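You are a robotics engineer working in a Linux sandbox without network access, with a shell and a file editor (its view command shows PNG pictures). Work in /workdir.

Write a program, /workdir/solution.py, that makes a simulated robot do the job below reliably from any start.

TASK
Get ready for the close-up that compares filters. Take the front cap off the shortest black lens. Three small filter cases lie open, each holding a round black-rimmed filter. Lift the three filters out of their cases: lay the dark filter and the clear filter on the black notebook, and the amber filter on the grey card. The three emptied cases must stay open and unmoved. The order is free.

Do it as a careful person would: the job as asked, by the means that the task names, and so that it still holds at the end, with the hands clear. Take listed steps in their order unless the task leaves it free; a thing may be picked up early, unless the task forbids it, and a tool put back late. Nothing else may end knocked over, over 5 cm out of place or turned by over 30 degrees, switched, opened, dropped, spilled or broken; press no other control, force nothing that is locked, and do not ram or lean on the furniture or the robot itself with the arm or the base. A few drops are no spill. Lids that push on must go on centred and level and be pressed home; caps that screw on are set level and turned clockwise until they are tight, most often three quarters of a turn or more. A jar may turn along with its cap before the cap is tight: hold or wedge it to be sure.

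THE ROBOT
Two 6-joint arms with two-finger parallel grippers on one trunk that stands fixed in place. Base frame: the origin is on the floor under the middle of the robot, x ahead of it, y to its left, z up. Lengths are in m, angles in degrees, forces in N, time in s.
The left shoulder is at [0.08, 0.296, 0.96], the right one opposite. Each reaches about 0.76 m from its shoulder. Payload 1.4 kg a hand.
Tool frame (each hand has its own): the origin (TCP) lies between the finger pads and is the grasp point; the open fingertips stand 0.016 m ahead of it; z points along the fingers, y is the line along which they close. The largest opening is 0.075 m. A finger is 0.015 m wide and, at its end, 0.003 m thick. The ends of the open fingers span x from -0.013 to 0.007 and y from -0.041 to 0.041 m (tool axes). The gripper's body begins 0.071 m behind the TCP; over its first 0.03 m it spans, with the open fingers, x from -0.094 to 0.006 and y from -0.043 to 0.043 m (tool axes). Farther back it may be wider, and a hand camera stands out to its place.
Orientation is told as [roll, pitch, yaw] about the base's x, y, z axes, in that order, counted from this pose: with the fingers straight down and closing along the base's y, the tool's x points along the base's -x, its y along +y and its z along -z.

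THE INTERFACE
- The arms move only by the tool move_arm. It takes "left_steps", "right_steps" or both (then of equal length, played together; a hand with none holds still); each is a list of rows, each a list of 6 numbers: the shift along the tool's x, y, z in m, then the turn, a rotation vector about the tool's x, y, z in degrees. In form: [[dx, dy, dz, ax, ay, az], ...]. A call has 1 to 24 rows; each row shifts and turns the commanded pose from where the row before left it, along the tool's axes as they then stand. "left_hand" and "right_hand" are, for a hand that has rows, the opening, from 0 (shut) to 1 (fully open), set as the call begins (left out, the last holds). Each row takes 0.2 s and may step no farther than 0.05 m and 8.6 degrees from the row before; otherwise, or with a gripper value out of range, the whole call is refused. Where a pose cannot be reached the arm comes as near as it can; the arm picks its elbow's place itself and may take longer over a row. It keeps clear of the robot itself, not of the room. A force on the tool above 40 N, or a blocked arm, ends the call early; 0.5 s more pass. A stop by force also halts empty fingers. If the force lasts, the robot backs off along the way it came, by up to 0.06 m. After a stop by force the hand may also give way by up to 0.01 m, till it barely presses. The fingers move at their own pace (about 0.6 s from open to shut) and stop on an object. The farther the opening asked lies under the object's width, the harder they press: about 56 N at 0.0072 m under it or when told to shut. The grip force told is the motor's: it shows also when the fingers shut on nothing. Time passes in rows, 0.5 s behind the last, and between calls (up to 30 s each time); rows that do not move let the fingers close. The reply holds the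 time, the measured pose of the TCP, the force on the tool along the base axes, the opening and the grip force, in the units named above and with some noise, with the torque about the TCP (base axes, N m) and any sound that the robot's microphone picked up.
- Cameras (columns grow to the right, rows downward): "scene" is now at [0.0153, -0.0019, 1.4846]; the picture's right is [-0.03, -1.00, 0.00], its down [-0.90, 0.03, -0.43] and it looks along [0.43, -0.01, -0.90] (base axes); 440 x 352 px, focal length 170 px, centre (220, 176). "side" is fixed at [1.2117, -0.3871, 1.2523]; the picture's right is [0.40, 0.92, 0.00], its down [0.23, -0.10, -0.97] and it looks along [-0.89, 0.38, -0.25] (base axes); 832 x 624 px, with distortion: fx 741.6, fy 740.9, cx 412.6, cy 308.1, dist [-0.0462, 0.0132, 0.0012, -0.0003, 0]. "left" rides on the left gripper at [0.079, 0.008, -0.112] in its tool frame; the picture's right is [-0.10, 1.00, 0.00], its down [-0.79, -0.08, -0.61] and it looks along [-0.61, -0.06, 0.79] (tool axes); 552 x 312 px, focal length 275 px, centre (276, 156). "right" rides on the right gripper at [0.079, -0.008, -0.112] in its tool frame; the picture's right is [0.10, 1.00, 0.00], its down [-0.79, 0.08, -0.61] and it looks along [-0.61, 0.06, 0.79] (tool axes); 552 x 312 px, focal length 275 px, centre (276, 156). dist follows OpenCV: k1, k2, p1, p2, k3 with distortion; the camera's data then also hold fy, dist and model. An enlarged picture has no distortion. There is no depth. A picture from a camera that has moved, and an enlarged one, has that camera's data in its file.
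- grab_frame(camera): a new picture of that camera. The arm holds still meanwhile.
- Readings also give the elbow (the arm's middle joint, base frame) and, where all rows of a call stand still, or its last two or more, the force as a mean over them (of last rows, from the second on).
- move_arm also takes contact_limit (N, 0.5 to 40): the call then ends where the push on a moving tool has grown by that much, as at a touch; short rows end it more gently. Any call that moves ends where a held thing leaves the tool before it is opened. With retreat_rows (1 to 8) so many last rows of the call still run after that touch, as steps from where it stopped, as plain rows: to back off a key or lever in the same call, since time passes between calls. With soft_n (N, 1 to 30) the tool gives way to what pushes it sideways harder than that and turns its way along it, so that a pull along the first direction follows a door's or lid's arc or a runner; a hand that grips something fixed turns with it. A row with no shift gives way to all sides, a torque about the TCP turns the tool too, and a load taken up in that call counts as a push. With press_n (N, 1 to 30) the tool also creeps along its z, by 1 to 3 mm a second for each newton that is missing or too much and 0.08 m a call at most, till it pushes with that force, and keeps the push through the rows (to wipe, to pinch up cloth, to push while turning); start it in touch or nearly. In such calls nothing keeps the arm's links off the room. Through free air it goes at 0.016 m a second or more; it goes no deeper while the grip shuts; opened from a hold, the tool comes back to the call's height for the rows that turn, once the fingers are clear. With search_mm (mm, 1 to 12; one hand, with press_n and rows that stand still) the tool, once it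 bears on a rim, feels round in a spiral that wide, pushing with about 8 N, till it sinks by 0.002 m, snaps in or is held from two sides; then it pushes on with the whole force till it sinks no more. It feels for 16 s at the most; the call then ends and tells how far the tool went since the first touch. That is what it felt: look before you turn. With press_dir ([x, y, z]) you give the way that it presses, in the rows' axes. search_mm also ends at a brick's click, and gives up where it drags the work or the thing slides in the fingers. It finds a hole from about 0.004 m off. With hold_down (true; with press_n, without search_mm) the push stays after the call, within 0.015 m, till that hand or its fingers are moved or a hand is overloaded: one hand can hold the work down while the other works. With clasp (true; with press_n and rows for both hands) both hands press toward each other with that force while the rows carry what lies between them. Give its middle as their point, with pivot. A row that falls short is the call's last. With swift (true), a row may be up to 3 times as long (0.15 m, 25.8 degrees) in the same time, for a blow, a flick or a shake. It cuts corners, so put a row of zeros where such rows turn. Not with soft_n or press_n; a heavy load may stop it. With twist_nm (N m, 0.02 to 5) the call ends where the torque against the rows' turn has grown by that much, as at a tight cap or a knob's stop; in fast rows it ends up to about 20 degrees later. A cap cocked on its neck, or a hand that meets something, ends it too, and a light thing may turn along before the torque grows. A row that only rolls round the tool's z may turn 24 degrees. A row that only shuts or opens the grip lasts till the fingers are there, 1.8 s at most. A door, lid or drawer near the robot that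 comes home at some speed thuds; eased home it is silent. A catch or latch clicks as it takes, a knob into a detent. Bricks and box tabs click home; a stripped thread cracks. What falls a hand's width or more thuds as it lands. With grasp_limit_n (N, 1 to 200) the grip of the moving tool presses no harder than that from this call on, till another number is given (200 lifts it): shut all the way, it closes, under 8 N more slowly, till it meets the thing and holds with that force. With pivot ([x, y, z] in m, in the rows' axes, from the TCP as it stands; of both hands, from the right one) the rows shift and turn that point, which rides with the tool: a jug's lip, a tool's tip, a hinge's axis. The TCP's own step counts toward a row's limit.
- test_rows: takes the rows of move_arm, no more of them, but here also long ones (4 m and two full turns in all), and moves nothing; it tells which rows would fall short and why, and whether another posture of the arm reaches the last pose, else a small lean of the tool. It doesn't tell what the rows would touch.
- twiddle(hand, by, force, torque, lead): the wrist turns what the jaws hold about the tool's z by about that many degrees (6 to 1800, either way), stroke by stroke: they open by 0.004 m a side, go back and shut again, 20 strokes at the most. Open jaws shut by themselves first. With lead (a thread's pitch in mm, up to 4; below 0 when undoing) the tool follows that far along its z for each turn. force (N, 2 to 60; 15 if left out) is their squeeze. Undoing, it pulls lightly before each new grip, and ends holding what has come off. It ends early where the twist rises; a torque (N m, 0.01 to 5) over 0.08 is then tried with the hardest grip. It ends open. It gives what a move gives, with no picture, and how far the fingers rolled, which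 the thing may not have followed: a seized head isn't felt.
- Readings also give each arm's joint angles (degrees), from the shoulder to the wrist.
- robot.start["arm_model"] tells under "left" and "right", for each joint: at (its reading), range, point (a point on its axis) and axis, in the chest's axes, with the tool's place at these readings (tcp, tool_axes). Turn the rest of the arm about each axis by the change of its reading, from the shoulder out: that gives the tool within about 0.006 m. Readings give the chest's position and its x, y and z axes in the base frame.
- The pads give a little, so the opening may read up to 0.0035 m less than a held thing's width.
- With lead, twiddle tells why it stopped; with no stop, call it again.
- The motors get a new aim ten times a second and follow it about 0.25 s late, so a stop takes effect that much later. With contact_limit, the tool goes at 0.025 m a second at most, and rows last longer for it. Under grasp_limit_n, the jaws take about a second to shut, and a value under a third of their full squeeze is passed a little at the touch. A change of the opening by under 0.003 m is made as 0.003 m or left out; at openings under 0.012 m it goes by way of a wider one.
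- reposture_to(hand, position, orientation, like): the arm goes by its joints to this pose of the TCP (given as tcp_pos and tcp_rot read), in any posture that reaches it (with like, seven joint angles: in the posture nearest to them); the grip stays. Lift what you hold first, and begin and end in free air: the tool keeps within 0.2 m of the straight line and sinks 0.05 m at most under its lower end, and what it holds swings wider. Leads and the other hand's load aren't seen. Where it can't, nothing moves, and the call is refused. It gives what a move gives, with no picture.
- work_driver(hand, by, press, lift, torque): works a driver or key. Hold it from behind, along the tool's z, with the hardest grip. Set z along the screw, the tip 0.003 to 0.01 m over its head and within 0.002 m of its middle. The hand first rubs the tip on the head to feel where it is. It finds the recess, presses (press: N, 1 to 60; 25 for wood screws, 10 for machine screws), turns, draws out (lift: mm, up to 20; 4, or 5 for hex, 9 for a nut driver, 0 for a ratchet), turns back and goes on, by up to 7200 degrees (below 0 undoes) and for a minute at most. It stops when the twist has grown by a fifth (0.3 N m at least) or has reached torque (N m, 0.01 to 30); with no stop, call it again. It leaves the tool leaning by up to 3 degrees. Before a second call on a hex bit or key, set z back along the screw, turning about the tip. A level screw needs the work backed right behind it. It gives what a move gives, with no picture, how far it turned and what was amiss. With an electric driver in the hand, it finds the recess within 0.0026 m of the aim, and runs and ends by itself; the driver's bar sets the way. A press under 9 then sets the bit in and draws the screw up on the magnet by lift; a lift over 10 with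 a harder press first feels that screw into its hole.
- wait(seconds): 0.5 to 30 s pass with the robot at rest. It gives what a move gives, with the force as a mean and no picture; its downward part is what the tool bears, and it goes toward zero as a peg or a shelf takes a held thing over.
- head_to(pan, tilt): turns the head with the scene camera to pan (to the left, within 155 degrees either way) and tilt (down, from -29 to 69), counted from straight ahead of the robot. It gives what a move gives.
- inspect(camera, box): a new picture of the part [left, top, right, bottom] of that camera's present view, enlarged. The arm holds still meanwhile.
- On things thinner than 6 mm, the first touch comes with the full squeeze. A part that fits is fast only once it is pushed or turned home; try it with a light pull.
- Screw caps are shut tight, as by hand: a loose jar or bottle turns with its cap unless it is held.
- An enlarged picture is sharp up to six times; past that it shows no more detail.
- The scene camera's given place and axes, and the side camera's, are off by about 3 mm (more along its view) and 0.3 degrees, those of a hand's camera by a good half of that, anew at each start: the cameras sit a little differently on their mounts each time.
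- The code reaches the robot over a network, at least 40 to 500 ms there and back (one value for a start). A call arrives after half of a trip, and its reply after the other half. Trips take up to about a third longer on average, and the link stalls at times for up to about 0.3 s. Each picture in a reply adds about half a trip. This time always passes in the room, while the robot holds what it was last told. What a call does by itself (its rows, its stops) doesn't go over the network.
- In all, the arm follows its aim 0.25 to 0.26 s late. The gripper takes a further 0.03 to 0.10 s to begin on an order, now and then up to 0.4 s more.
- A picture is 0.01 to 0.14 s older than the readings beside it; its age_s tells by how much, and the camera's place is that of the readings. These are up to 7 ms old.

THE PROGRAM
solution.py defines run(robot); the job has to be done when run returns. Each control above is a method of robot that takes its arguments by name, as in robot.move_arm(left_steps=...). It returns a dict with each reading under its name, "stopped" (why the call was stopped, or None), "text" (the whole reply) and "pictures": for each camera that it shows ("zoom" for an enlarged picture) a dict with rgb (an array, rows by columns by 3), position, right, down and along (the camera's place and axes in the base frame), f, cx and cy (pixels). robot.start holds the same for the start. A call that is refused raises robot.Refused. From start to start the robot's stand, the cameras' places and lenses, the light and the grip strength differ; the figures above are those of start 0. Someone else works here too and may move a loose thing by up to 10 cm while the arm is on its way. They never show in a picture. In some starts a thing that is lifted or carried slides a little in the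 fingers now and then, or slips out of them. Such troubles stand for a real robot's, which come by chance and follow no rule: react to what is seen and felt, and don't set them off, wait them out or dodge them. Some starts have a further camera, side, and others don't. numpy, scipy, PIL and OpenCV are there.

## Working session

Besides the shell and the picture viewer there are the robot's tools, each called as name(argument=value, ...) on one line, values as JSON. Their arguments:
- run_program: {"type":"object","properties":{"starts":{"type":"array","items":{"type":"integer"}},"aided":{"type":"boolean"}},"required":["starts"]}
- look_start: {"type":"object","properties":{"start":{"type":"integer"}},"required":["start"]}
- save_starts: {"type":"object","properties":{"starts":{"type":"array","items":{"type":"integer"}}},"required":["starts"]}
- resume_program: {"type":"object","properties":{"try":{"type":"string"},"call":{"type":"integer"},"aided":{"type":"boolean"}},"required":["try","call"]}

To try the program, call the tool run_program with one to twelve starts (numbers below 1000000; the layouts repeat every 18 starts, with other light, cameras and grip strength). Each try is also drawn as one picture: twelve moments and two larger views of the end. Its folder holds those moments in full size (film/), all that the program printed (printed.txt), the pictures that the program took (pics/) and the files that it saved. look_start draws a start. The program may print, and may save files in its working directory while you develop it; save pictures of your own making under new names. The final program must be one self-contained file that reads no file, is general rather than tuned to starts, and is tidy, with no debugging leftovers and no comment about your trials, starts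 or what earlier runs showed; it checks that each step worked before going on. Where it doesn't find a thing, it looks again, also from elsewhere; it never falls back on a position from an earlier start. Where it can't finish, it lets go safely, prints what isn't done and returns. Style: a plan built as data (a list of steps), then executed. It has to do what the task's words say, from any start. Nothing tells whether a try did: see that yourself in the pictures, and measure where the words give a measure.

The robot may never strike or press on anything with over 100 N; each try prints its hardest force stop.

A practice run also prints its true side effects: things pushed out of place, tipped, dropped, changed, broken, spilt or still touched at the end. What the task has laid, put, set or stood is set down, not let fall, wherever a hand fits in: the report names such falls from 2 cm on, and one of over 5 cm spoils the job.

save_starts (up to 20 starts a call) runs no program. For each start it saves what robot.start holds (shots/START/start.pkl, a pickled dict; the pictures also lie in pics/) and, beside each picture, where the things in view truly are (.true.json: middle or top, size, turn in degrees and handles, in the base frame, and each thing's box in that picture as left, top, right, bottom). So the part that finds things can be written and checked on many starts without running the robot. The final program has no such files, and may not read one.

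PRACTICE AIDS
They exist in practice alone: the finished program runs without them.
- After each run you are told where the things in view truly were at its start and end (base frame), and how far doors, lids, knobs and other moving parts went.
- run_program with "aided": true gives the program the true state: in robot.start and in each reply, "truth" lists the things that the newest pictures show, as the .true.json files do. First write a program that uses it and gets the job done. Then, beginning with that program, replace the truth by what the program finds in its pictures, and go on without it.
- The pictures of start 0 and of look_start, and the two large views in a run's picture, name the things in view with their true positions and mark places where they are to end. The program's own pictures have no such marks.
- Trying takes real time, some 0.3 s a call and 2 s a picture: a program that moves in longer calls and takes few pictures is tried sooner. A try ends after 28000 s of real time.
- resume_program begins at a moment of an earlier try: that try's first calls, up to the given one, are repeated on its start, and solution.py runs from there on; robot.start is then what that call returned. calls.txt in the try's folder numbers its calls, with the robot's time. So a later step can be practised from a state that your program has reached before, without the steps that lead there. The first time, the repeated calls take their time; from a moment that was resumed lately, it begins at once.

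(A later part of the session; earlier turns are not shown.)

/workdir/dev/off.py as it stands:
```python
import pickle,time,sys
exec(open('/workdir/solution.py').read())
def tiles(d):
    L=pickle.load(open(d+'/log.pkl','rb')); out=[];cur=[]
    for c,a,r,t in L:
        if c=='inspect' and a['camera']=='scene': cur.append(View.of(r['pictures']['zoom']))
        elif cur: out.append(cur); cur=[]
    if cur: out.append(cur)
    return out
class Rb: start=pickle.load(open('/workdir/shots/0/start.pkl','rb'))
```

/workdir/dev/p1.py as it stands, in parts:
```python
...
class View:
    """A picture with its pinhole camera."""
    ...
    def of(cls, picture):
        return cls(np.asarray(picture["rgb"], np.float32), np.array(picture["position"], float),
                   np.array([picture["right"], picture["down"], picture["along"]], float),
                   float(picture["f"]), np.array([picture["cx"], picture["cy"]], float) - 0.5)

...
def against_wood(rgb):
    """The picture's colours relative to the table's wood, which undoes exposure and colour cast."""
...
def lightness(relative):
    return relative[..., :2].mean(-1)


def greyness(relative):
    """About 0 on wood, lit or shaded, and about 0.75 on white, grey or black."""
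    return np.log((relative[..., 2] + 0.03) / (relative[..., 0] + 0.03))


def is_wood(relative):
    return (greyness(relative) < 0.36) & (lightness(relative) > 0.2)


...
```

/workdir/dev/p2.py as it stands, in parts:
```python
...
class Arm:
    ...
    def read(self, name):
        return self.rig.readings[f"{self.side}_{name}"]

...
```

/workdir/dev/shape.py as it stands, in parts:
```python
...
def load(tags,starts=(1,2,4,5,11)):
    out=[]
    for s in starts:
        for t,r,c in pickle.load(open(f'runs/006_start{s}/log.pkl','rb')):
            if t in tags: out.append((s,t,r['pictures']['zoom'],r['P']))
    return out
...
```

```bash
cd /workdir; cat dev/p3.py
```

```text
# ---------------------------------------------------------------------------- what is where

class Table:
    """Everything found on the table, gathered from one or more maps.

    last_seen tells where each disc has last been, off the lens.
    """

    UNDERSIDE = np.vstack([lathe((radius, 0))[::2, :2] for radius in (1, 5, 10, 15, 21, 27)])
    SLOPES = np.array(sorted(itertools.product(np.linspace(-0.4, 0.4, 41), repeat=2), key=np.linalg.norm))

    def __init__(self, last_seen):
        self.last_seen = last_seen
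        self.boards, self.cases, self.lens, self.discs = {}, [], None, {}
        self.rims, self.bare = [], None

    def things(self, but=None):
        loose = [disc for name, disc in self.discs.items() if name != but and is_loose(disc)]
        return [*self.boards.values(), *self.cases, *filter(None, [self.lens]), *loose]

    def level(self, points):
        """The height of the boards, of the cases or else of the table at the points."""
        ledges = [(thing.inside(points) > -3 * MM) * thing.shape.ledge for thing in (*self.boards.values(), *self.cases)]
        return TABLE_HEIGHT + np.max([np.zeros(len(points)), *ledges], 0)

    def lying_at(self, point):
        """A disc as it would lie over that point: in a case, or as low as it can, leaning on an edge if need be."""
        for case in self.cases:
            if apart(case.pos, point) < 10 * MM:
                return Thing(CASED_FILTER, case.pos, case.rot)
        heights = (self.level(point[:2] + self.UNDERSIDE) - self.SLOPES @ self.UNDERSIDE.T).max(1)
        lowest = np.argmax(heights < heights.min() + 0.1 * MM)
        slope = self.SLOPES[lowest]
        return Thing(LOOSE_FILTER, np.r_[point[:2], heights[lowest]], turn([slope[1], -slope[0], 0]))

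    def highest(self, points, within, but):
        """The top of the highest thing that comes so near to the points."""
        return max([thing.top for thing in self.things(but) if thing.inside(points).max() > -within],
                   default=TABLE_HEIGHT)

    def add(self, chart):
        if len(self.cases) < len(FILTERS):
            self.cases += [case for case in chart.find_cases()
                           if all(apart(case.pos, other.pos) > 0.05 for other in self.cases)]
        for name in BOARDS:
            board = self.boards.get(name) or chart.find_board(name, [thing.corners for thing in self.things()])
            if board:
                self.boards[name] = board
        self.lens = self.lens or chart.find_lens([thing.corners for thing in self.things()])
        for pixel in chart.find_rims():
            self.add_rim(chart, pixel)
        if self.bare is None:
            self.bare = chart.bare_spots()
        self.name_discs()

    def add_rim(self, chart, pixel):
        if self.lens and depth_in(pixel[None], chart.project(self.lens.corners)) > 10:
            return
        disc = self.lying_at(chart.point(pixel, DISC_HEIGHT))
        disc = self.lying_at(chart.point(pixel, disc.face[2] - TABLE_HEIGHT - DISC_HEIGHT / 2))
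        ground = chart.colour(pixel, 36, 40) if is_loose(disc) else CASE_FLOOR
        if all(apart(disc.pos, other.pos) > 25 * MM for other, _ in self.rims):
            self.rims.append((disc, disc_kinds(chart.colour(pixel, 3, 20), ground)))

    def name_discs(self):
        """Tell which rim is which disc, by colour and by where each disc was last seen."""
        last_seen = self.last_seen

        def cost(name, rim):
            if rim is None:
                return 2.5 if name in last_seen or name != CAP else 0.0
            disc, kinds = rim
            strayed = apart(disc.pos, last_seen[name]) if name in last_seen else 0.1
            return 1.5 * (name not in kinds) + min(strayed, 0.4) / 0.3

        names = FILTERS + (CAP,)
        best = min(itertools.permutations(self.rims[:5] + [None] * len(names), len(names)),
                   key=lambda rims: sum(map(cost, names, rims)))
        self.discs = {name: rim[0] for name, rim in zip(names, best) if rim}
        if CAP in self.discs:
            self.discs[CAP] = replace(self.discs[CAP], shape=LOOSE_CAP)
        elif self.lens:
            self.discs[CAP] = self.lens

    def missing(self):
        lacking = [name for name in (*BOARDS, *FILTERS) if name not in {**self.boards, **self.discs}]
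        lacking += ["a case"] * (len(self.cases) < len(FILTERS)) + ["the lens"] * (self.lens is None)
        return lacking + [CAP] * (CAP in self.last_seen and self.discs.get(CAP) is self.lens)

    def room(self, point, name, onto):
        """The gap that a disc laid at the point has to other things and to the edge of its board."""
        board = self.boards.get(onto)
        gaps = [thing.inside(point)[0] * (1 if thing is board else -1) for thing in self.things(but=name)]
        return min(gaps, default=0.0) - DISC_RADIUS


def is_loose(disc):
    return disc.shape in (LOOSE_FILTER, LOOSE_CAP)


def is_on_lens(disc):
    return disc.shape is CAPPED_LENS


def charts(rig):
    """Maps of the table from one viewpoint after another: the head first, then the hands."""
    for pan, tilt in ((0, 52), (10, 60)):
        rig.call("head_to", pan=pan, tilt=tilt)
        whole = rig.picture("scene")
        tiles = [block((330, 740), (y - 190, y + 190), (0,)) + UP * TABLE_HEIGHT for y in (-370, 0, 370)]
        chart = TableMap([rig.zoom("scene", whole.box_round(tile)) for tile in tiles], TABLE_HEIGHT)
        yield chart
    for arm in rig.arms:
        with suppress(Trouble):
            arm.move(arm.chain.leaned(hand_rot(0, 0), np.array([0.30, arm.sign * 0.22, TRAVEL_HEIGHT + 0.04])))
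        view, fingers = rig.picture(arm.side), arm.own_solids()
        arm.park()
        yield TableMap([chart.align(view)], TABLE_HEIGHT, [view.project(solid) for solid in fingers])


def survey(rig, last_seen):
    """Move the arms out of the way and look until everything is found or no viewpoint is left."""
    for arm in rig.arms:
        arm.park()
    table = Table(last_seen)
    for chart in charts(rig):
        table.add(chart)
        dbg("SURVEY", {k[:5]: (d.pos / MM, turn_vector(d.rot)[:2] / DEG) if is_loose(d) else d.pos[:2] / MM for k, d in table.discs.items()}, {k: (d.pos / MM, round(turn_vector(d.rot)[2] / DEG)) for k, d in table.boards.items()}, [np.r_[c.pos[:2] / MM, turn_vector(c.rot)[2] / DEG] for c in table.cases], [k for _, k in table.rims], table.missing())  #DBG
        if not table.missing():
            break
    last_seen.update({name: disc.pos for name, disc in table.discs.items() if not is_on_lens(disc)})
    return table


# ---------------------------------------------------------------------------- choosing how to hold

# Places of TIP ahead of, to the left of and above the face of a disc, or the foot of the lens.
LOOK_FROM = np.array([-35, 0, 45]) * MM
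CAP_LOOK_FROM = np.array([-55, 0, 21]) * MM
BARREL_LOOK_FROM = np.array([-80, 0, 58]) * MM
BARREL_NEAR = np.array([-46, 0, 35]) * MM
BARREL_GRIP = np.array([-19, 0, 35]) * MM
# With the fingers at rest round a disc and leaning by 10, 25 or 55 degrees: how many mm TIP is to be
# ahead of the disc's middle, and how many it then stands above what they rest on.
PAD_PLACES = [-1.9, -0.4, 1.0], [2.6, 2.6, 1.2]
# Two hands fit at the lens only if they lean this far apart; lower down the hand camera forbids it.
CAP_LEAN, BARREL_LEAN, GREATEST_LEAN = 55 * DEG, 58 * DEG, 46 * DEG
# Only in a case's corners do the fingertips pass its walls and get well down the filter's rim.
CASE_DIAGONAL = 48 * DEG


@dataclass
class Hold:
    """Which arm takes a thing, with what lean and heading of the fingers.

    tilt and offset tell how the room shows in the arm's readings there.
    """
    arm: Arm
    lean: float
    heading: float
    tilt: np.ndarray = None
    offset: np.ndarray = None

    @property
    def lay_lean(self):
        return min(self.lean, GREATEST_LEAN)

    def stance(self, thing, place):
        """The hand's pose with TIP at a place by the thing."""
        frame = tilt_of(thing.rot) @ turn(UP * self.heading)
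        return frame @ hand_rot(0, self.lean), thing.pos + frame @ place

    def off_stance(self, thing, place):
        """How far the hand is off that pose: ahead, to the left, above, and in roll."""
        frame = tilt_of(thing.rot) @ turn(UP * self.heading)
        (rot, tip), (now_rot, now_tip) = self.stance(thing, place), self.arm.pose()
        return np.r_[(now_tip - tip) @ frame, turn_vector(now_rot @ rot.T) @ frame[:, 0]]


def lens_gap(table, rot, tip):
    """How near the hand comes to the lens at that pose."""
    if table.lens is None:
        return np.inf
    points = HAND_POINTS @ rot.T + tip - table.lens.pos
    return np.maximum(np.hypot(points[:, 0], points[:, 1]) - LENS_RADIUS, points[:, 2] - CAPPED_LENS.top).min()


def finger_cost(table, disc, frame):
    """How much the disc's surroundings keep fingers that head that way from getting down its rim."""
    if disc.shape is CASED_FILTER:
        skew = np.arccos(abs(frame[:, 1] @ disc.rot[:, 1]))
        return max(abs(skew - CASE_DIAGONAL) - 4 * DEG, 0) / (6 * DEG)
    points = disc.pos + block((-5, 3, 11), (-39, -33, 33, 39), (0,)) @ frame.T
    crowded = any(np.linalg.norm((points - other.pos)[:, :2], axis=1).min() < DISC_RADIUS + 2 * MM
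                  for other in table.discs.values() if apart(other.pos, disc.pos) > 20 * MM)
    return 3 * crowded + max((table.level(points) - points[:, 2]).max(), 0) / (1.5 * MM)


def best_heading(table, arm, lean, disc, bend=LEAST_BEND):
    """The cost and heading of the best way to bring the fingers down round a disc."""
    tip, tilt = disc.pos + UP * disc.shape.ledge, tilt_of(disc.rot)
    outward = np.arctan2(*(tip - arm.chain.points[0])[1::-1])
    options = []
    for heading in outward + np.arange(-70, 71, 5) * DEG:
        gap = lens_gap(table, tilt @ hand_rot(heading, lean), tip)
        if gap > 5 * MM:
            options.append((abs(heading - outward) / (60 * DEG) + max(15 * MM - gap, 0) / (8 * MM)
                            + finger_cost(table, disc, tilt @ turn(UP * heading)), heading))
    for cost, heading in sorted(options)[:10]:
        rot = hand_rot(heading, lean)
        if all(arm.chain.reaches(each, tip + UP * 40 * MM, 12 * DEG, bend) for each in (rot, tilt @ rot)):
            return cost, heading
    return np.inf, outward


def rank_spots(table, arm, lean, spots):
    """The spots at which that arm can lay a disc, each with its cost, the handiest first."""
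    costs = [best_heading(table, arm, lean, Thing(LOOSE_FILTER, spot))[0] + apart(spot, spots[0]) / (35 * MM)
             for spot in spots]
    return [(costs[k], spots[k]) for k in np.argsort(costs) if costs[k] < np.inf]


def choose_hold(rig, table, disc, spots):
    """The handiest way to take the disc that also lets it be laid at one of the spots."""
    best = np.inf, None
    arms = sorted(rig.arms, key=lambda arm: -arm.sign * disc.pos[1])
    for arm, lean in itertools.product(arms, np.arange(8, 45, 4) * DEG):
        cost, heading = best_heading(table, arm, lean, disc, STEADY_BEND)
        cost += lean / (8 * DEG)
        if cost < best[0]:
            cost += min([there for there, _ in rank_spots(table, arm, lean, spots)], default=np.inf)
            best = min(best, (cost, Hold(arm, lean, heading, arm.tilt, arm.offset)), key=lambda pair: pair[0])
    if best[1] is None:
        raise Trouble("no arm reaches both the disc and its place")
    return best[1]


def choose_pair(rig, lens):
    """Holds for the cap and for the barrel, as nearly face to face as the arms reach."""
    def most_inward(arm, lean, places):
        for heading in -arm.sign * np.arange(90, 0, -3) * DEG:
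            hold = Hold(arm, lean, heading, LEVEL, np.zeros(3))
            poses = [hold.stance(lens, place + further * MM * turn(UP * heading)[0])
                     for place in places for further in (0, 12)]
            if all(arm.chain.reaches(*pose) for pose in poses):
                break
        return hold

    high = UP * (TRAVEL_HEIGHT - TABLE_HEIGHT)
    pairs = [(most_inward(one, CAP_LEAN, [high, CAP_LOOK_FROM + UP * lens.shape.top]),
              most_inward(other, BARREL_LEAN, [BARREL_GRIP, BARREL_LOOK_FROM, BARREL_LOOK_FROM * (1 - UP) + high]))
             for one, other in itertools.permutations(rig.arms)]
    cap, barrel = max(pairs, key=lambda pair: abs(pair[0].heading - pair[1].heading)
                      + 10 * DEG * (pair[0].arm.sign * lens.pos[1] > 0))
    dbg("PAIR", [[round(h.heading / DEG) for h in pair] for pair in pairs])  #DBG
    if abs(cap.heading - barrel.heading) < 140 * DEG:
        raise Trouble("the two hands cannot meet at the lens")
    return cap, barrel


def spread_out(points, count):
    """The first so many points that keep a distance from each other."""
    chosen = []
    for point in points:
        if all(apart(point, other) > 25 * MM for other in chosen):
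            chosen.append(point)
        if len(chosen) == count:
            break
    return chosen


def table_spots(table, name, near):
    """Bare places for a disc, the nearest first."""
    points = sorted(table.bare, key=lambda point: apart(point, near))
    return spread_out((point for point in points if table.room(point, name, "table") > 20 * MM), 20)


def board_spots(table, step):
    """Free places on the step's board, the wished one first."""
    board = table.boards[step.onto]
    grid = sorted(itertools.product(np.arange(-72, 73, 6) * MM, np.arange(-36, 37, 6) * MM),
                  key=lambda xy: apart(xy, (step.along, 0)))
    points = (board.pos + board.rot @ [x, y, board.shape.top] for x, y in grid)
    return spread_out((point for point in points if table.room(point, step.disc, step.onto) > 16 * MM), 6)


# ---------------------------------------------------------------------------- taking and laying

def locate(view, fingers, guess, reach, tilt_spread):
    """The support for a thing within reach of the guess, and that thing at its best fitting pose."""
    outline = Outline(view, view.edge_image(guess.pos, is_loose(guess)), guess.shape, guess.pos, fingers)
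    spread = [10 * MM] * 3 + [tilt_spread] * 2 + [6 * DEG if guess.shape is CASED_FILTER else 1e-5]
    rot, pos, support = outline.search(guess.rot, guess.pos, spread, reach)
    dbg("  sight", "LC"[not is_loose(guess)], pos / MM, turn_vector(rot) / DEG, round(support, 2))  #DBG
    SIGHTS.append((len(LOG), view.eye, outline.points(rot, pos)[0] @ rot.T + pos, (guess.pos, guess.rot), is_loose(guess), pos, rot, support))  #DBG
    return support, Thing(guess.shape, pos, rot)


def sight(arm, guess, reach, tilt_spread):
    """Where the hand camera sees a thing that is within reach of the guess, in the arm's readings."""
    sides = (reach + 3 * MM) * np.vstack([LEVEL[:2], -LEVEL[:2]])
    view, fingers = arm.look_at(np.vstack([guess.corners + side for side in sides])), arm.own_solids()
    support, seen = locate(view, fingers, guess, reach, tilt_spread)
    if guess.shape is CASED_FILTER and reach >= 10 * MM:
        askew = Thing(LOOSE_FILTER, seen.face - seen.rot[:, 2] * DISC_HEIGHT, seen.rot)
        loose_support, askew = locate(view, fingers, askew, 12 * MM, 4 * DEG)
        if loose_support > support + 0.05:
            support, seen = loose_support, askew
    if support < (0.35 if guess.shape in (CAPPED_LENS, BARREL) else 0.5):
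        raise Trouble("the hand camera does not find it where it was")
    return seen


def approach(hold, thing, place):
    """Bring the open hand over everything else to a place by the thing, and find the thing from there."""
    arm, guess = hold.arm, Thing(thing.shape, thing.pos + hold.offset, hold.tilt @ thing.rot)
    rot, tip = hold.stance(guess, place)
    arm.grip(FULL_OPENING)
    arm.move(arm.chain.leaned(rot, np.r_[tip[:2], max(tip[2], TRAVEL_HEIGHT)]), arm.chain.leaned(rot, tip))
    return sight(arm, guess, 25 * MM, (10 if is_loose(thing) else 3.5) * DEG)


def ease_elbow(table, hold, disc, seen):
    """Lean further if the disc, as the arm finds it, would take too straight an elbow."""
    above = UP * (seen.shape.ledge + 40 * MM)
    while hold.lean < GREATEST_LEAN and not hold.arm.chain.reaches(*hold.stance(seen, above), 10 * DEG, STEADY_BEND):
        further = replace(hold, lean=hold.lean + 2 * DEG)
        if lens_gap(table, *further.stance(disc, UP * disc.shape.ledge)) < 5 * MM:
            break
        hold.lean = further.lean
        dbg("  lean", round(hold.lean / DEG))  #DBG


def settle(hold, seen, place, tolerance):
    """Steer by the hand camera until the hand stands at a place by the thing."""
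    for tries in range(7):
        hold.arm.sink_to(*hold.stance(seen, place + UP * (8 * MM if tries == 0 else 0)))
        seen = sight(hold.arm, seen, 6 * MM, 1.5 * DEG)
        off = hold.off_stance(seen, place)
        dbg(" hover", off / [MM, MM, MM, DEG])  #DBG
        if (abs(off) < np.array(tolerance) * (1 + tries / 8)).all():
            return seen
    raise Trouble("the hand does not settle by it")


def close_on(hold, seen, force):
    """Lower the fingers to the ledge round the disc and shut them. Returns the disc as it was last seen."""
    arm, drift = hold.arm, np.zeros(3)
    ahead, above = (np.interp(hold.lean / DEG, [10, 25, 55], values) * MM for values in PAD_PLACES)
    for narrowest in np.array([57.5, 57.5, 57, 55.5]) * MM:
        shape, play = seen.shape, seen.shape.opening / 2 - DISC_RADIUS
        rest, hover = np.array([ahead, 0, shape.ledge + above]), np.array([ahead - MM, 0, shape.top + 8 * MM])
        arm.grip(shape.opening)
        seen = settle(hold, seen, hover - drift, [2 * MM, 0.4 * (play + MM), 4 * MM, 0.7 * DEG])
        arm.touch_down(hold.stance(seen, rest)[1], seen.rot[:, 2], 1.5 * MM)
        off = hold.off_stance(seen, rest)
        dbg(" rest", off / [MM, MM, MM, DEG])  #DBG
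        with suppress(Trouble): sight(arm, seen, 3 * MM, 0.7 * DEG)  #DBG
        if abs(off[0]) < 4 * MM and off[2] + abs(off[3]) * DISC_RADIUS < (shape.top - shape.ledge + MM) / 2:
            arm.grip(DISC_GRIP, force)
            state(arm, " shut")  #DBG
            if arm.holds_disc() and arm.width > narrowest:
                return seen
        drift[:2] += np.clip(off[:2] / 2, -1.5 * MM, 1.5 * MM)
        arm.let_go()
        arm.grip(FULL_OPENING)
        seen = sight(arm, seen, 10 * MM, 1.5 * DEG)
    raise Trouble("the fingers do not close on its rim")


def take(table, hold, disc):
    """Grip the disc by its rim. Returns the height of TIP over the disc's underside."""
    arm = hold.arm
    look_from, force = (CAP_LOOK_FROM, CAP_FORCE) if is_on_lens(disc) else (LOOK_FROM, GRIP_FORCE)
    seen = approach(hold, disc, look_from + UP * disc.shape.top)
    ease_elbow(table, hold, disc, seen)
    seen = close_on(hold, seen, force)
    hold.offset = seen.face - disc.face
    if not is_loose(seen):
        hold.tilt = tilt_of(seen.rot)
    if seen.shape is CASED_FILTER:
        arm.tilt, arm.offset = hold.tilt, hold.offset
    return (arm.tip - seen.face) @ seen.rot[:, 2] + DISC_HEIGHT


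def grip_barrel(hold, lens):
    """Grip the lens from the side. It is nearly as wide as the jaws, so they stop short of its middle."""
    arm = hold.arm
    seen = approach(hold, Thing(BARREL, lens.pos), BARREL_LOOK_FROM)
    seen = settle(hold, seen, BARREL_NEAR, [5 * MM, 2.5 * MM, 5 * MM, 1.5 * DEG])
    for short in np.array([17, 8, 0, 0, 0, 0]) * MM:
        arm.shift(hold.stance(seen, BARREL_GRIP - [short, 0, 0])[1] - arm.tip, pace=5 * MM)
        seen = sight(arm, seen, 4 * MM, 0.7 * DEG)
        off = hold.off_stance(seen, BARREL_GRIP)
        dbg(" in", off / [MM, MM, MM, DEG])  #DBG
        if (abs(off[:3]) < np.array([2.5, 2, 5]) * MM).all():
            break
    arm.relax()
    arm.grip(0, BARREL_FORCE)
    state(arm, " barrel")  #DBG
    if arm.width < 64 * MM or arm.read("finger_force") < 3:
        raise Trouble("the fingers do not close on the barrel")


def pull_off(cap, barrel, lens):
    """The cap clings harder than the lens weighs: hold the lens down and pull ever more firmly."""
    lifter, holder = cap.arm, barrel.arm
    try:
        grip_barrel(barrel, lens)
        (cap_rot, cap_tip), (barrel_rot, barrel_tip) = lifter.pose(), holder.pose()
        for force in np.arange(2, 14, 1.5):
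            holder.push(barrel_rot, barrel_tip, -UP * (force + 1))
            lifter.push(cap_rot, cap_tip + UP * min(force * 2 * MM, 12 * MM), UP * force)
            state(lifter, f" pull {force} {(lifter.tip - cap_tip) / MM} {(holder.tip - barrel_tip) / MM}")  #DBG
            if (lifter.tip - cap_tip - np.maximum(holder.tip - barrel_tip, 0))[2] > 12 * MM:
                return
        lifter.move((cap_rot, cap_tip))
        raise Trouble("it does not come off")
    finally:
        if "side" in lifter.rig.robot.start["pictures"]: lifter.rig.zoom("side", lifter.rig.picture("side").box_round(lens.pos + block((-100, 100), (-130, 130), (0, 200))))  #DBG
        holder.relax()
        holder.grip(FULL_OPENING)
        holder.shift(turn(UP * barrel.heading) @ [-60 * MM, 0, 15 * MM], pace=20 * MM)
        holder.park()


def carry(table, hold, name, grip_height, spot):
    """Bring the held disc to just over the spot, no higher than the things on the way demand."""
    arm = hold.arm
    _, heading = best_heading(table, arm, hold.lay_lean, Thing(LOOSE_FILTER, spot))
    way = np.linspace(arm.tip - hold.offset, spot, 30)
    height = table.highest(way, DISC_RADIUS + 12 * MM, name) + 14 * MM + grip_height + hold.offset[2]
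    for _ in range(3):
        if arm.tip[2] < height - 2 * MM:
            arm.shift(UP * (height - arm.tip[2] + 4 * MM), pace=8 * MM)
            state(arm, " up")  #DBG
    if not arm.holds_disc():
        raise Trouble("it slipped out of the fingers")
    tip = arm.aim[1]
    arm.move((hold.tilt @ hand_rot(hold.heading, hold.lean), tip),
             (hold.tilt @ hand_rot(heading, hold.lay_lean), np.r_[(spot + hold.offset)[:2], tip[2]]), pace=18 * MM)
    hold.heading, hold.lean = heading, hold.lay_lean
    state(arm, " over")  #DBG
    if not arm.holds_disc():
        raise Trouble("it slipped out of the fingers")


def ground_is_right(table, hold, spot, onto):
    """Whether the hand camera sees the board, or else bare wood, all round the spot."""
    arm = hold.arm
    view = arm.rig.picture(arm.side)
    if onto in table.boards:
        board = table.boards[onto]
        half = board.shape.solids[0].max(0) - [15 * MM, 15 * MM, 0]
        grid = np.array(list(itertools.product(np.linspace(-1, 1, 25), np.linspace(-1, 1, 25), [1]))) * half
        points = grid @ board.rot.T + board.pos
        points = points[np.linalg.norm(points - spot, axis=1) < 0.09]
    else:
        points = spot + np.vstack([lathe((radius, 0)) for radius in (10, 20, 30, 38)])
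    pixels = view.project(spot + hold.offset + (points - spot) @ hold.tilt.T)
    visible = view.margin(pixels) > 2
    for solid in arm.own_solids() + [lathe((37, -10), (37, 8)) @ hold.tilt.T + arm.tip]:
        visible &= depth_in(pixels, view.project(solid)) < -4
    wood = is_wood(sample(cv2.GaussianBlur(against_wood(view.rgb), (0, 0), 1.0), pixels))[visible]
    wrong = wood if onto in table.boards else ~wood
    dbg(" ground", wrong.sum(), "of", len(wrong))  #DBG
    return wrong.sum() <= 0.08 * len(wrong)


def release(arm, floor):
    """Set what is held down by touch and let go of it."""
    for _ in range(3):
        with suppress(Trouble):
            if arm.holds_disc():
                arm.touch_down(np.r_[arm.tip[:2], floor], UP, 35 * MM)
            break
    arm.let_go()


def fetch(rig, table, step):
    """Take the step's disc and lay it in its place, or on the bare table if that place has gone."""
    disc, last_seen = table.discs[step.disc], table.last_seen
    spare = table_spots(table, step.disc, disc.pos)
    wished = board_spots(table, step) if step.onto in BOARDS else spare
    hold, barrel = choose_pair(rig, table.lens) if is_on_lens(disc) else (choose_hold(rig, table, disc, wished), None)
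    arm, grip_height = hold.arm, 0.0
    places = [(spot, step.onto) for _, spot in rank_spots(table, arm, hold.lay_lean, wished)[:1]]
    if not places:
        raise Trouble("there is no place for it within reach")
    places += [(spot, "table") for _, spot in rank_spots(table, arm, hold.lay_lean, spare)
               if apart(spot, places[0][0]) > 50 * MM][:3]
    dbg("FETCH", step.disc, arm.side, round(hold.lean / DEG), round(hold.heading / DEG), places[0][0] / MM)  #DBG
    try:
        grip_height = take(table, hold, disc)
        if barrel:
            pull_off(hold, barrel, table.lens)
        last_seen[step.disc] = disc.pos
        for spot, onto in places:
            carry(table, hold, step.disc, grip_height, spot)
            if ground_is_right(table, hold, spot, onto):
                break
    finally:
        here = arm.tip - hold.offset
        if step.disc in last_seen and apart(here, disc.pos) > 20 * MM and grip_height:
            last_seen[step.disc] = here
        if arm.holds_disc():
            release(arm, table.highest(here, DISC_RADIUS, step.disc) + hold.offset[2] + grip_height)


# ---------------------------------------------------------------------------- the plan

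@dataclass
class Step:
    """Lay a disc on a board, so far along it from its middle, or on the bare table."""
    disc: str
    onto: str
    along: float = 0.0


PLAN = [Step(CAP, "table"),
        Step(AMBER, "grey card"),
        Step(CLEAR, "notebook", 44 * MM),
        Step(DARK, "notebook", -44 * MM)]
TRIES = 4


def is_in_view(table, step):
    return step.disc in table.discs and (step.onto == "table" or step.onto in table.boards)


def is_done(table, step):
    if not is_in_view(table, step):
        return False
    disc = table.discs[step.disc]
    if step.onto in BOARDS:
        return is_loose(disc) and table.room(disc.pos, step.disc, step.onto) > -2 * MM
    return is_loose(disc) and all(apart(disc.pos, other.pos) > 2 * DISC_RADIUS
                                  for other in table.discs.values() if other is not disc)


def work(rig):
    table = survey(rig, {})
    for step in PLAN * 2:
        for _ in range(TRIES):
            if is_done(table, step) or not is_in_view(table, step):
                break
            try:
                fetch(rig, table, step)
            except Trouble as trouble:
                print(f"{step.disc}: {trouble}")
                dbg("TROUBLE", trouble)  #DBG
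            table = survey(rig, table.last_seen)
    for step in PLAN:
        if not is_done(table, step):
            print(f"Not done: the {step.disc} is not seen lying on the {step.onto}.")


def run(robot):
    rig = Rig(robot)
    try:
        work(rig)
    except Trouble as trouble:
        print(f"Not done: {trouble}")
    finally:  #DBG
        dump()  #DBG
```

```bash
cd /workdir; ls runs | tail -8; grep -E "ground|FETCH|TROUBLE|SURVEY| over" runs/029_start5/dbg.txt | cut -c1-330; cat dev/ov.py dev/raw.py dev/askew.py dev/show.sh
```

```text
028_start0
028_start2
028_start4
028_start5
029_start0
029_start2
029_start4
029_start5
[9] SURVEY {'dark ': array([566.9, 363.4]), 'clear': array([565.9, 261.8]), 'amber': array([ 565.0, -223.9]), 'front': array([ 536.8, -123.6])} {'notebook': (array([548.3,  96.9, 900.0]), 0), 'grey card': (array([ 544.1, -345.4,  900.0]), 88)} [array([ 565.0, -223.9,   -0.2]), array([565.9, 261.8,   0.1]), array([566.9, 363.4,  
[9] FETCH front cap right 55 81 [490.0 -50.0 900.0]
[64]  over w 0.0592 12.8 tip [ 484.6  -46.8 1003.9] lag [-0.8 -1.2  0.7] F [-2.2, -3.5, -1.5]
[65]  ground 0 of 0
[87] SURVEY {'dark ': array([566.9, 363.4]), 'clear': array([565.9, 261.8]), 'amber': array([ 564.9, -223.9]), 'front': (array([487.2, -43.7, 900.0]), array([0.0, 0.0]))} {'notebook': (array([548.3,  96.9, 900.0]), 0), 'grey card': (array([ 544.1, -345.4,  900.0]), 88)} [array([ 564.9, -223.9,   -0.2]), array([565.9, 261.8,   0.
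[87] FETCH amber filter right 28 44 [ 544.1 -345.4  902.0]
[104]  over w 0.0592 6.4 tip [ 541.1 -335.5  931.2] lag [-0.8  2.8 -8.1] F [6.3, 0.4, 1.7]
[105]  ground 0 of 246
[127] SURVEY {'dark ': array([566.9, 363.4]), 'clear': array([565.9, 261.8]), 'amber': (array([ 547.1, -338.8,  902.0]), array([0.0, 0.0])), 'front': (array([487.2, -43.7, 900.0]), array([0.0, 0.0]))} {'notebook': (array([548.3,  96.9, 900.0]), 0), 'grey card': (array([ 547.1, -345.4,  900.0]), 88)} [array([565.9, 261.8,   0.1])
[127] FETCH clear filter left 32 -44 [590.3  96.9 913.0]
[147]  over w 0.0591 6.1 tip [580.6  97.4 914.4] lag [ -5.3   4.4 -10.2] F [3.0, -0.3, -0.3]
[148]  ground 123 of 195
[150]  over w 0.0591 5.9 tip [460.9 254.4 927.5] lag [ -4.7  -1.6 -16.8] F [3.8, -0.8, 0.6]
[151]  ground 0 of 40
[176] SURVEY {'dark ': array([566.9, 363.4]), 'clear': (array([467.3, 256.4, 900.0]), array([0.0, 0.0])), 'amber': (array([ 547.1, -338.8,  902.0]), array([0.0, 0.0])), 'front': (array([487.2, -43.7, 900.0]), array([0.0, 0.0]))} {'notebook': (array([548.3,  96.9, 900.0]), 0), 'grey card': (array([ 547.1, -345.4,  900.0]), 88)} [
[176] FETCH clear filter left 32 -6 [590.3  96.9 913.0]
[197]  over w 0.0591 5.9 tip [577.3  99.4 925.1] lag [-10.5   5.2 -20.5] F [-2.1, 1.0, -1.2]
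[198]  ground 109 of 181
[200]  over w 0.0592 6.0 tip [463.9 336.1 928.9] lag [ -3.6  -1.2 -16.7] F [1.3, 0.1, 0.0]
[201]  ground 0 of 58
[221] SURVEY {'dark ': array([566.9, 363.4]), 'clear': (array([469.3, 341.9, 900.0]), array([0.0, 0.0])), 'amber': (array([ 547.1, -338.8,  902.0]), array([0.0, 0.0])), 'front': (array([489.2, -43.7, 900.0]), array([0.0, 0.0]))} {'notebook': (array([548.3,  96.9, 900.0]), 0), 'grey card': (array([ 547.1, -345.4,  900.0]), 88)} [
[221] FETCH clear filter left 32 6 [590.3  96.9 913.0]
[244]  over w 0.0592 6.5 tip [584.5  95.3 932.7] lag [ -3.5   3.7 -13.1] F [1.3, -1.0, -0.8]
[245]  ground 42 of 187
[246]  over w 0.0592 6.7 tip [461.1 253.0 924.8] lag [ -6.7  -1.6 -21.0] F [-0.9, -1.4, -2.7]
[247]  ground 0 of 36
[267] SURVEY {'dark ': array([566.9, 363.4]), 'clear': (array([471.3, 252.5, 900.0]), array([0.0, 0.0])), 'amber': (array([ 547.1, -338.8,  902.0]), array([0.0, 0.0])), 'front': (array([487.2, -43.7, 900.0]), array([0.0, 0.0]))} {'notebook': (array([548.3,  96.9, 900.0]), 0), 'grey card': (array([ 547.1, -345.4,  900.0]), 88)} [
[267] FETCH clear filter left 32 -7 [590.3  96.9 913.0]
[273] TROUBLE the hand camera does not find it where it was
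[280] SURVEY {'dark ': array([566.9, 363.4]), 'clear': (array([459.4, 339.9, 900.0]), array([0.0, 0.0])), 'amber': (array([ 547.1, -338.8,  902.0]), array([0.0, 0.0])), 'front': (array([487.2, -43.7, 900.0]), array([0.0, 0.0]))} {'notebook': (array([548.3,  96.9, 900.0]), 0), 'grey card': (array([ 547.1, -345.4,  900.0]), 88)} [
[280] FETCH dark filter left 28 47 [506.3  96.9 913.0]
[298]  over w 0.0588 9.1 tip [501.3  99.7 934.3] lag [ -3.3   2.7 -12.2] F [-5.6, 3.1, -2.5]
[299]  ground 0 of 169
[319] SURVEY {'dark ': (array([512.2,  93.3, 913.0]), array([0.0, 0.0])), 'clear': (array([459.4, 339.9, 900.0]), array([0.0, 0.0])), 'amber': (array([ 547.1, -338.8,  902.0]), array([0.0, 0.0])), 'front': (array([487.2, -43.7, 900.0]), array([0.0, 0.0]))} {'notebook': (array([548.3,  96.9, 900.0]), 0), 'grey card': (array([ 547
[319] FETCH clear filter left 32 6 [590.3  96.9 913.0]
[340]  over w 0.0596 5.4 tip [584.5  96.6 941.5] lag [ -4.9   2.8 -11.9] F [-1.0, 0.6, 1.4]
[341]  ground 0 of 167
[359] SURVEY {'dark ': (array([512.2,  93.3, 913.0]), array([0.0, 0.0])), 'clear': (array([591.9,  91.4, 913.0]), array([0.0, 0.0])), 'amber': (array([ 547.1, -338.8,  902.0]), array([0.0, 0.0])), 'front': (array([489.2, -43.7, 900.0]), array([0.0, 0.0]))} {'notebook': (array([548.3,  96.9, 900.0]), 0), 'grey card': (array([ 547
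# overlay of logged sightings: python3 dev/ov.py RUN:idx ...
exec(open('/workdir/dev/off.py').read())
ims=[]; cache={}
for a in sys.argv[1:]:
    d,k=a.split(':'); k=int(k)
    if d not in cache: cache={d:(pickle.load(open(f'/workdir/runs/{d}/sights.pkl','rb')),pickle.load(open(f'/workdir/runs/{d}/log.pkl','rb')))}
    S,L=cache[d]; k=min(s[0] for s in S if s[0]>=k)
    v=View.of(L[k-1][2]['pictures']['zoom']); im=np.ascontiguousarray((255*(v.rgb/255)**.55).astype(np.uint8)[...,::-1]); txt=f'{d[4:]}:{k}'
    for s,c in zip([s for s in S if s[0]==k],[(0,0,255),(0,255,0)]):
        v.eye=s[1]; txt+=f' {s[7]:.2f}'
        for p in v.project(s[2]): cv2.circle(im,tuple(int(round(x)) for x in p),1,c,-1)
        if s[3] is not None: cv2.drawMarker(im,tuple(int(x) for x in v.project(s[3][0])),c,cv2.MARKER_CROSS,10)
    cv2.putText(im,txt,(3,14),0,.5,(255,0,0),1); ims.append(im)
if len(ims)%2: ims.append(ims[0]*0)
cv2.imwrite('/tmp/m.png',np.vstack([np.hstack(ims[i:i+2]) for i in range(0,len(ims),2)]))
# raw zooms of sightings: RUN:k ...
import pickle,sys,cv2,numpy as np
ims=[]
for a in sys.argv[1:]:
    d,k=a.split(':'); L=pickle.load(open('/workdir/runs/'+d+'/log.pkl','rb')); im=np.asarray(L[int(k)-1][2]['pictures']['zoom']['rgb'])
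    im=np.ascontiguousarray((255*(im/255)**.55).astype(np.uint8)[...,::-1]); cv2.putText(im,a,(3,14),0,.5,(255,0,0),1); ims.append(im)
if len(ims)%2: ims.append(ims[0]*0)
cv2.imwrite('/tmp/m.png',np.vstack([np.hstack(ims[i:i+2]) for i in range(0,len(ims),2)]))
import sys; A=sys.argv[1:]; sys.argv=['x']
exec(open('/workdir/dev/alone.py').read())
W=Shape([],window=LOOSE_FILTER.window); ims=[]
for a in A:
    d,ks=a.split(':'); ks=[int(k) for k in ks.split(',')]
    for k,v,hid,(R,tip),loose,pos,rot,sup,pts in sightings('/workdir/runs/'+d):
        if k in ks and not loose:
            g=Thing(LOOSE_FILTER,pos+6*MM*UP,turn([-1*DEG,-3*DEG,0]))
            s,t=locate(v,hid,g,20*MM,10*DEG); o=Outline(v,v.edge_image(pos,True),W,pos,hid)
            print(d,k,'C',round(sup,2),round(o.support(rot,pos+3*MM*rot[:,2]),2),'L',round(s,2),round(o.support(t.rot,t.pos),2),(t.pos-pos)/MM,turn_vector(t.rot)/DEG)
            if k in (229,243,261,546):
                im=np.ascontiguousarray((255*(v.rgb/255)**.55).astype(np.uint8)[...,::-1])
                for p in v.project(Outline(v,o.image,LOOSE_FILTER,pos,hid).points(t.rot,t.pos,2.5*MM)[0]@t.rot.T+t.pos): cv2.circle(im,tuple(int(round(x)) for x in p),1,(0,0,255),-1)
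                ims.append(im)
if len(ims)==4: cv2.imwrite('/tmp/m.png',np.vstack([np.hstack(ims[i:i+2]) for i in range(0,len(ims),2)]))
#!/bin/sh
grep -v "fingers \[\|  case \|  board \|  lens \|  rim " /workdir/runs/$1/dbg.txt | sed 's/array(//g; s/ 900.0//g; s/ filter//g' | cut -c1-${2:-150}
```

```bash
cd /workdir; cat > dev/gr.py <<'E'
# whole hand pictures by call number: RUN:k ...
import pickle,sys,cv2,numpy as np
ims=[]
for a in sys.argv[1:]:
    d,k=a.split(':'); L=pickle.load(open('/workdir/runs/'+d+'/log.pkl','rb')); p=L[int(k)-1][2]['pictures']; im=np.asarray(list(p.values())[0]['rgb'])
    im=np.ascontiguousarray(im[...,::-1]); cv2.putText(im,a,(3,14),0,.5,(255,0,0),1); ims.append(im)
if len(ims)%2: ims.append(ims[0]*0)
cv2.imwrite('/tmp/m.png',np.vstack([np.hstack(ims[i:i+2]) for i in range(0,len(ims),2)]))
E
python dev/gr.py 029_start5:148 029_start5:198 029_start5:245 029_start5:341 029_start5:299 029_start5:105
```

```text
(no output)
```

View /tmp/m.png

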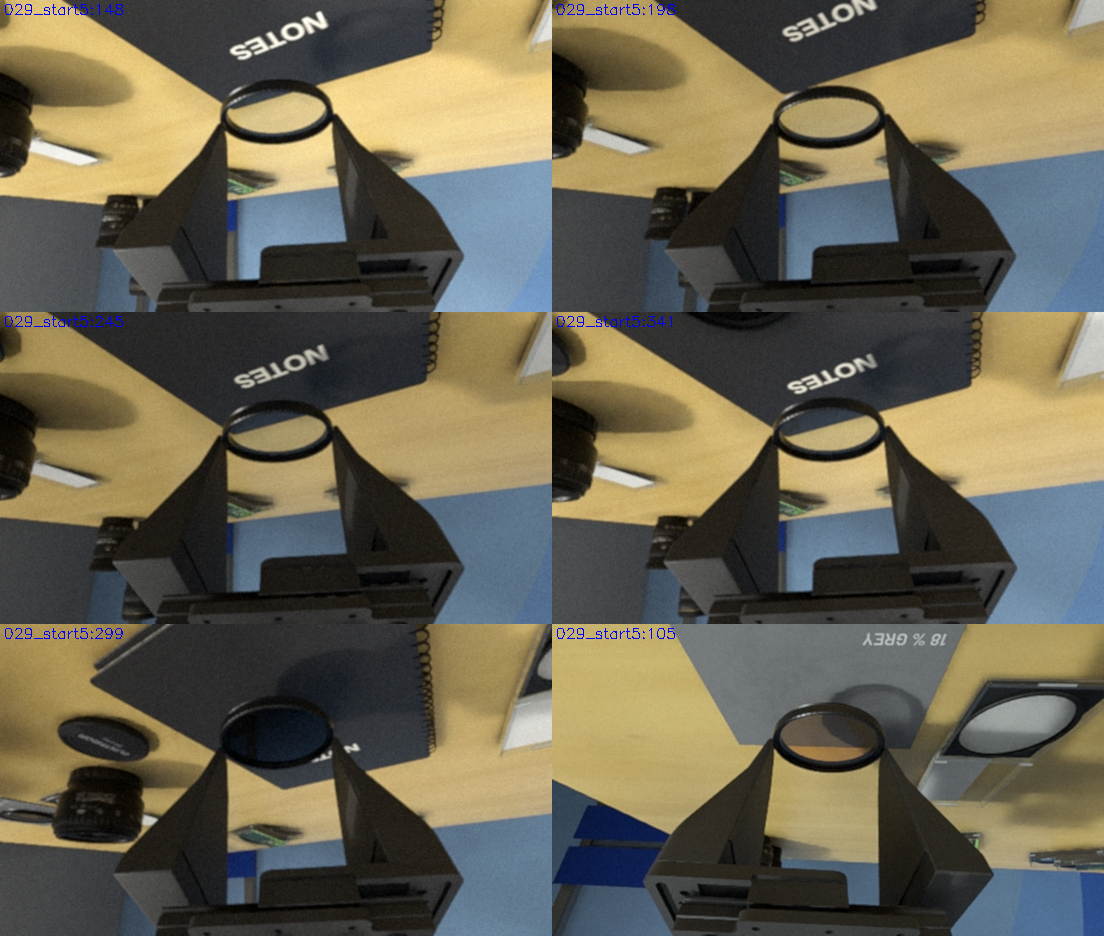

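```bash
cd /workdir; dev/show.sh 029_start5 170 | awk -F'[][]' '$2>=127 && $2<=152' ; cat dev/off.py dev/alone.py
```

```text
[127]   refine 0.93
[127]   refine 0.88
[127]   refine 0.92
[127]   refine 0.89
[127]   refine 0.33
[127]   refine 0.11
[127] SURVEY {'dark ': [566.9, 363.4]), 'clear': [565.9, 261.8]), 'amber': ([ 547.1, -338.8,  902.0]), [0.0, 0.0])), 'front': ([487.2, -43.7,]), [0.0, 0.0]))} {'notebook'
[127] FETCH clear left 32 -44 [590.3  96.9 913.0]
[130]   sight C [558.3 253.2 893.1] [-1.5  4.8  1.8] 0.74
[130]   sight L [559.4 252.5 895.4] [-1.6  5.4  1.8] 0.69
[133]   sight C [558.9 256.4 894.2] [-1.5  4.8  1.8] 0.75
[133]  hover [ 3.5 -4.2 16.3  0.8]
[135]   sight C [560.4 257.7 894.3] [-1.3  4.9  2.1] 0.75
[135]  hover [ 0.4 -3.8  1.1 -0.1]
[137]   sight C [560.6 257.6 894.7] [-1.3  5.1  1.9] 0.76
[137]  hover [-0.4  0.3 -0.6  0.1]
[138]    down 7.9 w 0.066 0.0 tip [561.6 258.9 910.7] lag [ 0.9 -2.1  6.7] F [1.1, -0.4, 1.3]
[139]    down 4.1 w 0.066 0.1 tip [560.4 259.3 907.0] lag [-0.1 -1.7  5.5] F [3.6, 0.3, 2.7]
[140]    down 2.2 w 0.066 0.2 tip [560.2 259.6 905.1] lag [-0.0 -1.3  6.1] F [-0.1, -1.4, 1.6]
[141]    down 0.2 w 0.066 0.1 tip [561.0 259.5 903.0] lag [ 1.0 -1.4  6.5] F [3.5, -0.2, 3.1]
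[142]    down 0.0 w 0.066 0.0 tip [561.2 259.7 902.8] lag [ 1.4 -1.1  8.8] F [3.6, -0.4, 5.3]
[143]  rest [-1.0  1.1  0.1  0.2]
[144]   sight C [562.0 257.4 894.1] [-1.4  5.1  1.4] 0.74
[145]  shut w 0.0591 6.4 tip [561.5 259.7 903.1] lag [ 1.5 -1.1  6.6] F [-0.1, -0.7, 1.4]
[146]  up w 0.0591 6.4 tip [559.7 259.3 925.2] lag [-0.3 -1.5  0.6] F [-6.1, 0.2, -1.5]
[147]  over w 0.0591 6.1 tip [580.6  97.4 914.4] lag [ -5.3   4.4 -10.2] F [3.0, -0.3, -0.3]
[148]  ground 123 of 195
[149] SHORT 4 None
[149]  up w 0.0591 6.1 tip [588.4  94.0 944.3] lag [0.0 0.0 0.0] F [-3.1, 1.6, 2.1]
[150]  over w 0.0591 5.9 tip [460.9 254.4 927.5] lag [ -4.7  -1.6 -16.8] F [3.8, -0.8, 0.6]
[151]  ground 0 of 40
[152]    down 14.4 w 0.0591 6.9 tip [461.2 255.0 914.6] lag [ -4.4  -1.0 -12.4] F [2.6, -1.2, 2.2]
import pickle,time,sys
exec(open('/workdir/solution.py').read())
def tiles(d):
    L=pickle.load(open(d+'/log.pkl','rb')); out=[];cur=[]
    for c,a,r,t in L:
        if c=='inspect' and a['camera']=='scene': cur.append(View.of(r['pictures']['zoom']))
        elif cur: out.append(cur); cur=[]
    if cur: out.append(cur)
    return out
class Rb: start=pickle.load(open('/workdir/shots/0/start.pkl','rb'))
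exec(open('/workdir/dev/off.py').read())
import glob
rng=np.random.default_rng(0)
def poseof(r,side):
    roll,pitch,yaw=np.array(r[side+'_tcp_rot'])*DEG
    R=turn(UP*yaw)@turn([0,pitch,0])@turn([roll,0,0])@hand_rot(0,0); return R,r[side+'_tcp_pos']+R@TIP
def solids(r,side):
    rot,tip=poseof(r,side); w=r[side+'_gripper_width']
    return [s@rot.T+tip for s in both_fingers(FINGER_END,w)+both_fingers(FINGER_ROOT,w)+[HAND_BODY]]
def sightings(d):
    S=pickle.load(open(d+'/sights.pkl','rb')); L=pickle.load(open(d+'/log.pkl','rb'))
    for k,eye,pts,_,loose,pos,rot,sup in S:
        side=L[k-1][1]['camera']; r=[l[2] for l in L[:k] if 'left_tcp_pos' in l[2]][-1]
        v=View.of(L[k-1][2]['pictures']['zoom']); v.eye=eye
        yield k,v,solids(r,side),poseof(r,side),loose,pos,rot,sup,pts
if __name__=='__main__':
  for d in sys.argv[1:]:
    E=[]
    for k,v,hid,(R,tip),loose,pos,rot,sup,pts in sightings(d):
        if loose or sup<0.7 or pts[:,2].max()-pos[2]>0.03: continue
        seat=pos+rot[:,2]*3*MM
        o=Outline(v,v.edge_image(seat,True),LOOSE_FILTER.solids,hid)
        g=seat+np.r_[rng.uniform(-5,5,2),rng.uniform(0,3)]*MM; gr=turn(np.r_[rng.uniform(-3,3,2),0]*DEG)@rot
        r2,p2,s2=o.fit(gr,o.slide(gr,g,12*MM),[6*MM]*3+[5*DEG]*2+[1e-5])
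        left=R[:,1]-rot[:,2]*(R[:,1]@rot[:,2]); left/=np.linalg.norm(left); F=np.c_[np.cross(left,rot[:,2]),left,rot[:,2]]
        E.append(np.r_[(p2+r2[:,2]*5*MM-seat-rot[:,2]*5*MM)@F/MM,(np.cross(rot[:,2],r2[:,2])@F)[:2]/DEG,s2*10])
    E=np.array(E); print(d,len(E),'med',np.median(E,0),'sd',E.std(0),'max',abs(E[:,:5]).max(0))
```

```bash
cd /workdir; cat > /tmp/g.py <<'E'
exec(open('/workdir/dev/off.py').read())
L=pickle.load(open('/workdir/runs/029_start5/log.pkl','rb')); ims=[]
for k in (148,198,245,341):
    v=View.of(L[k-1][2]['pictures']['left']); rel=cv2.GaussianBlur(against_wood(v.rgb),(0,0),1.0)
    im=v.rgb.copy(); im[is_wood(rel)]=im[is_wood(rel)]*0.5+[120,0,0]
    print(k,v.rgb[20:40,180:220].mean((0,1)),rel[20:40,180:220].mean((0,1))*100,greyness(rel)[20:40,180:220].mean(), lightness(rel)[20:40,180:220].mean())
    ims.append(im.clip(0,255).astype(np.uint8)[...,::-1])
cv2.imwrite('/tmp/m.png',np.vstack([np.hstack(ims[i:i+2]) for i in range(0,len(ims),2)]))
E
python /tmp/g.py
```

```text
148 [56.9 56.8 57.7] [24.3 27.6 42.1] 0.50101286 0.25956714
198 [43.3 43.4 44.2] [22.8 26.3 41.4] 0.54252505 0.2455116
245 [39.7 39.6 40.1] [22.7 25.9 40.5] 0.5268085 0.24299793
341 [45.7 46.0 46.5] [21.9 25.2 38.7] 0.51312196 0.23598588
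```

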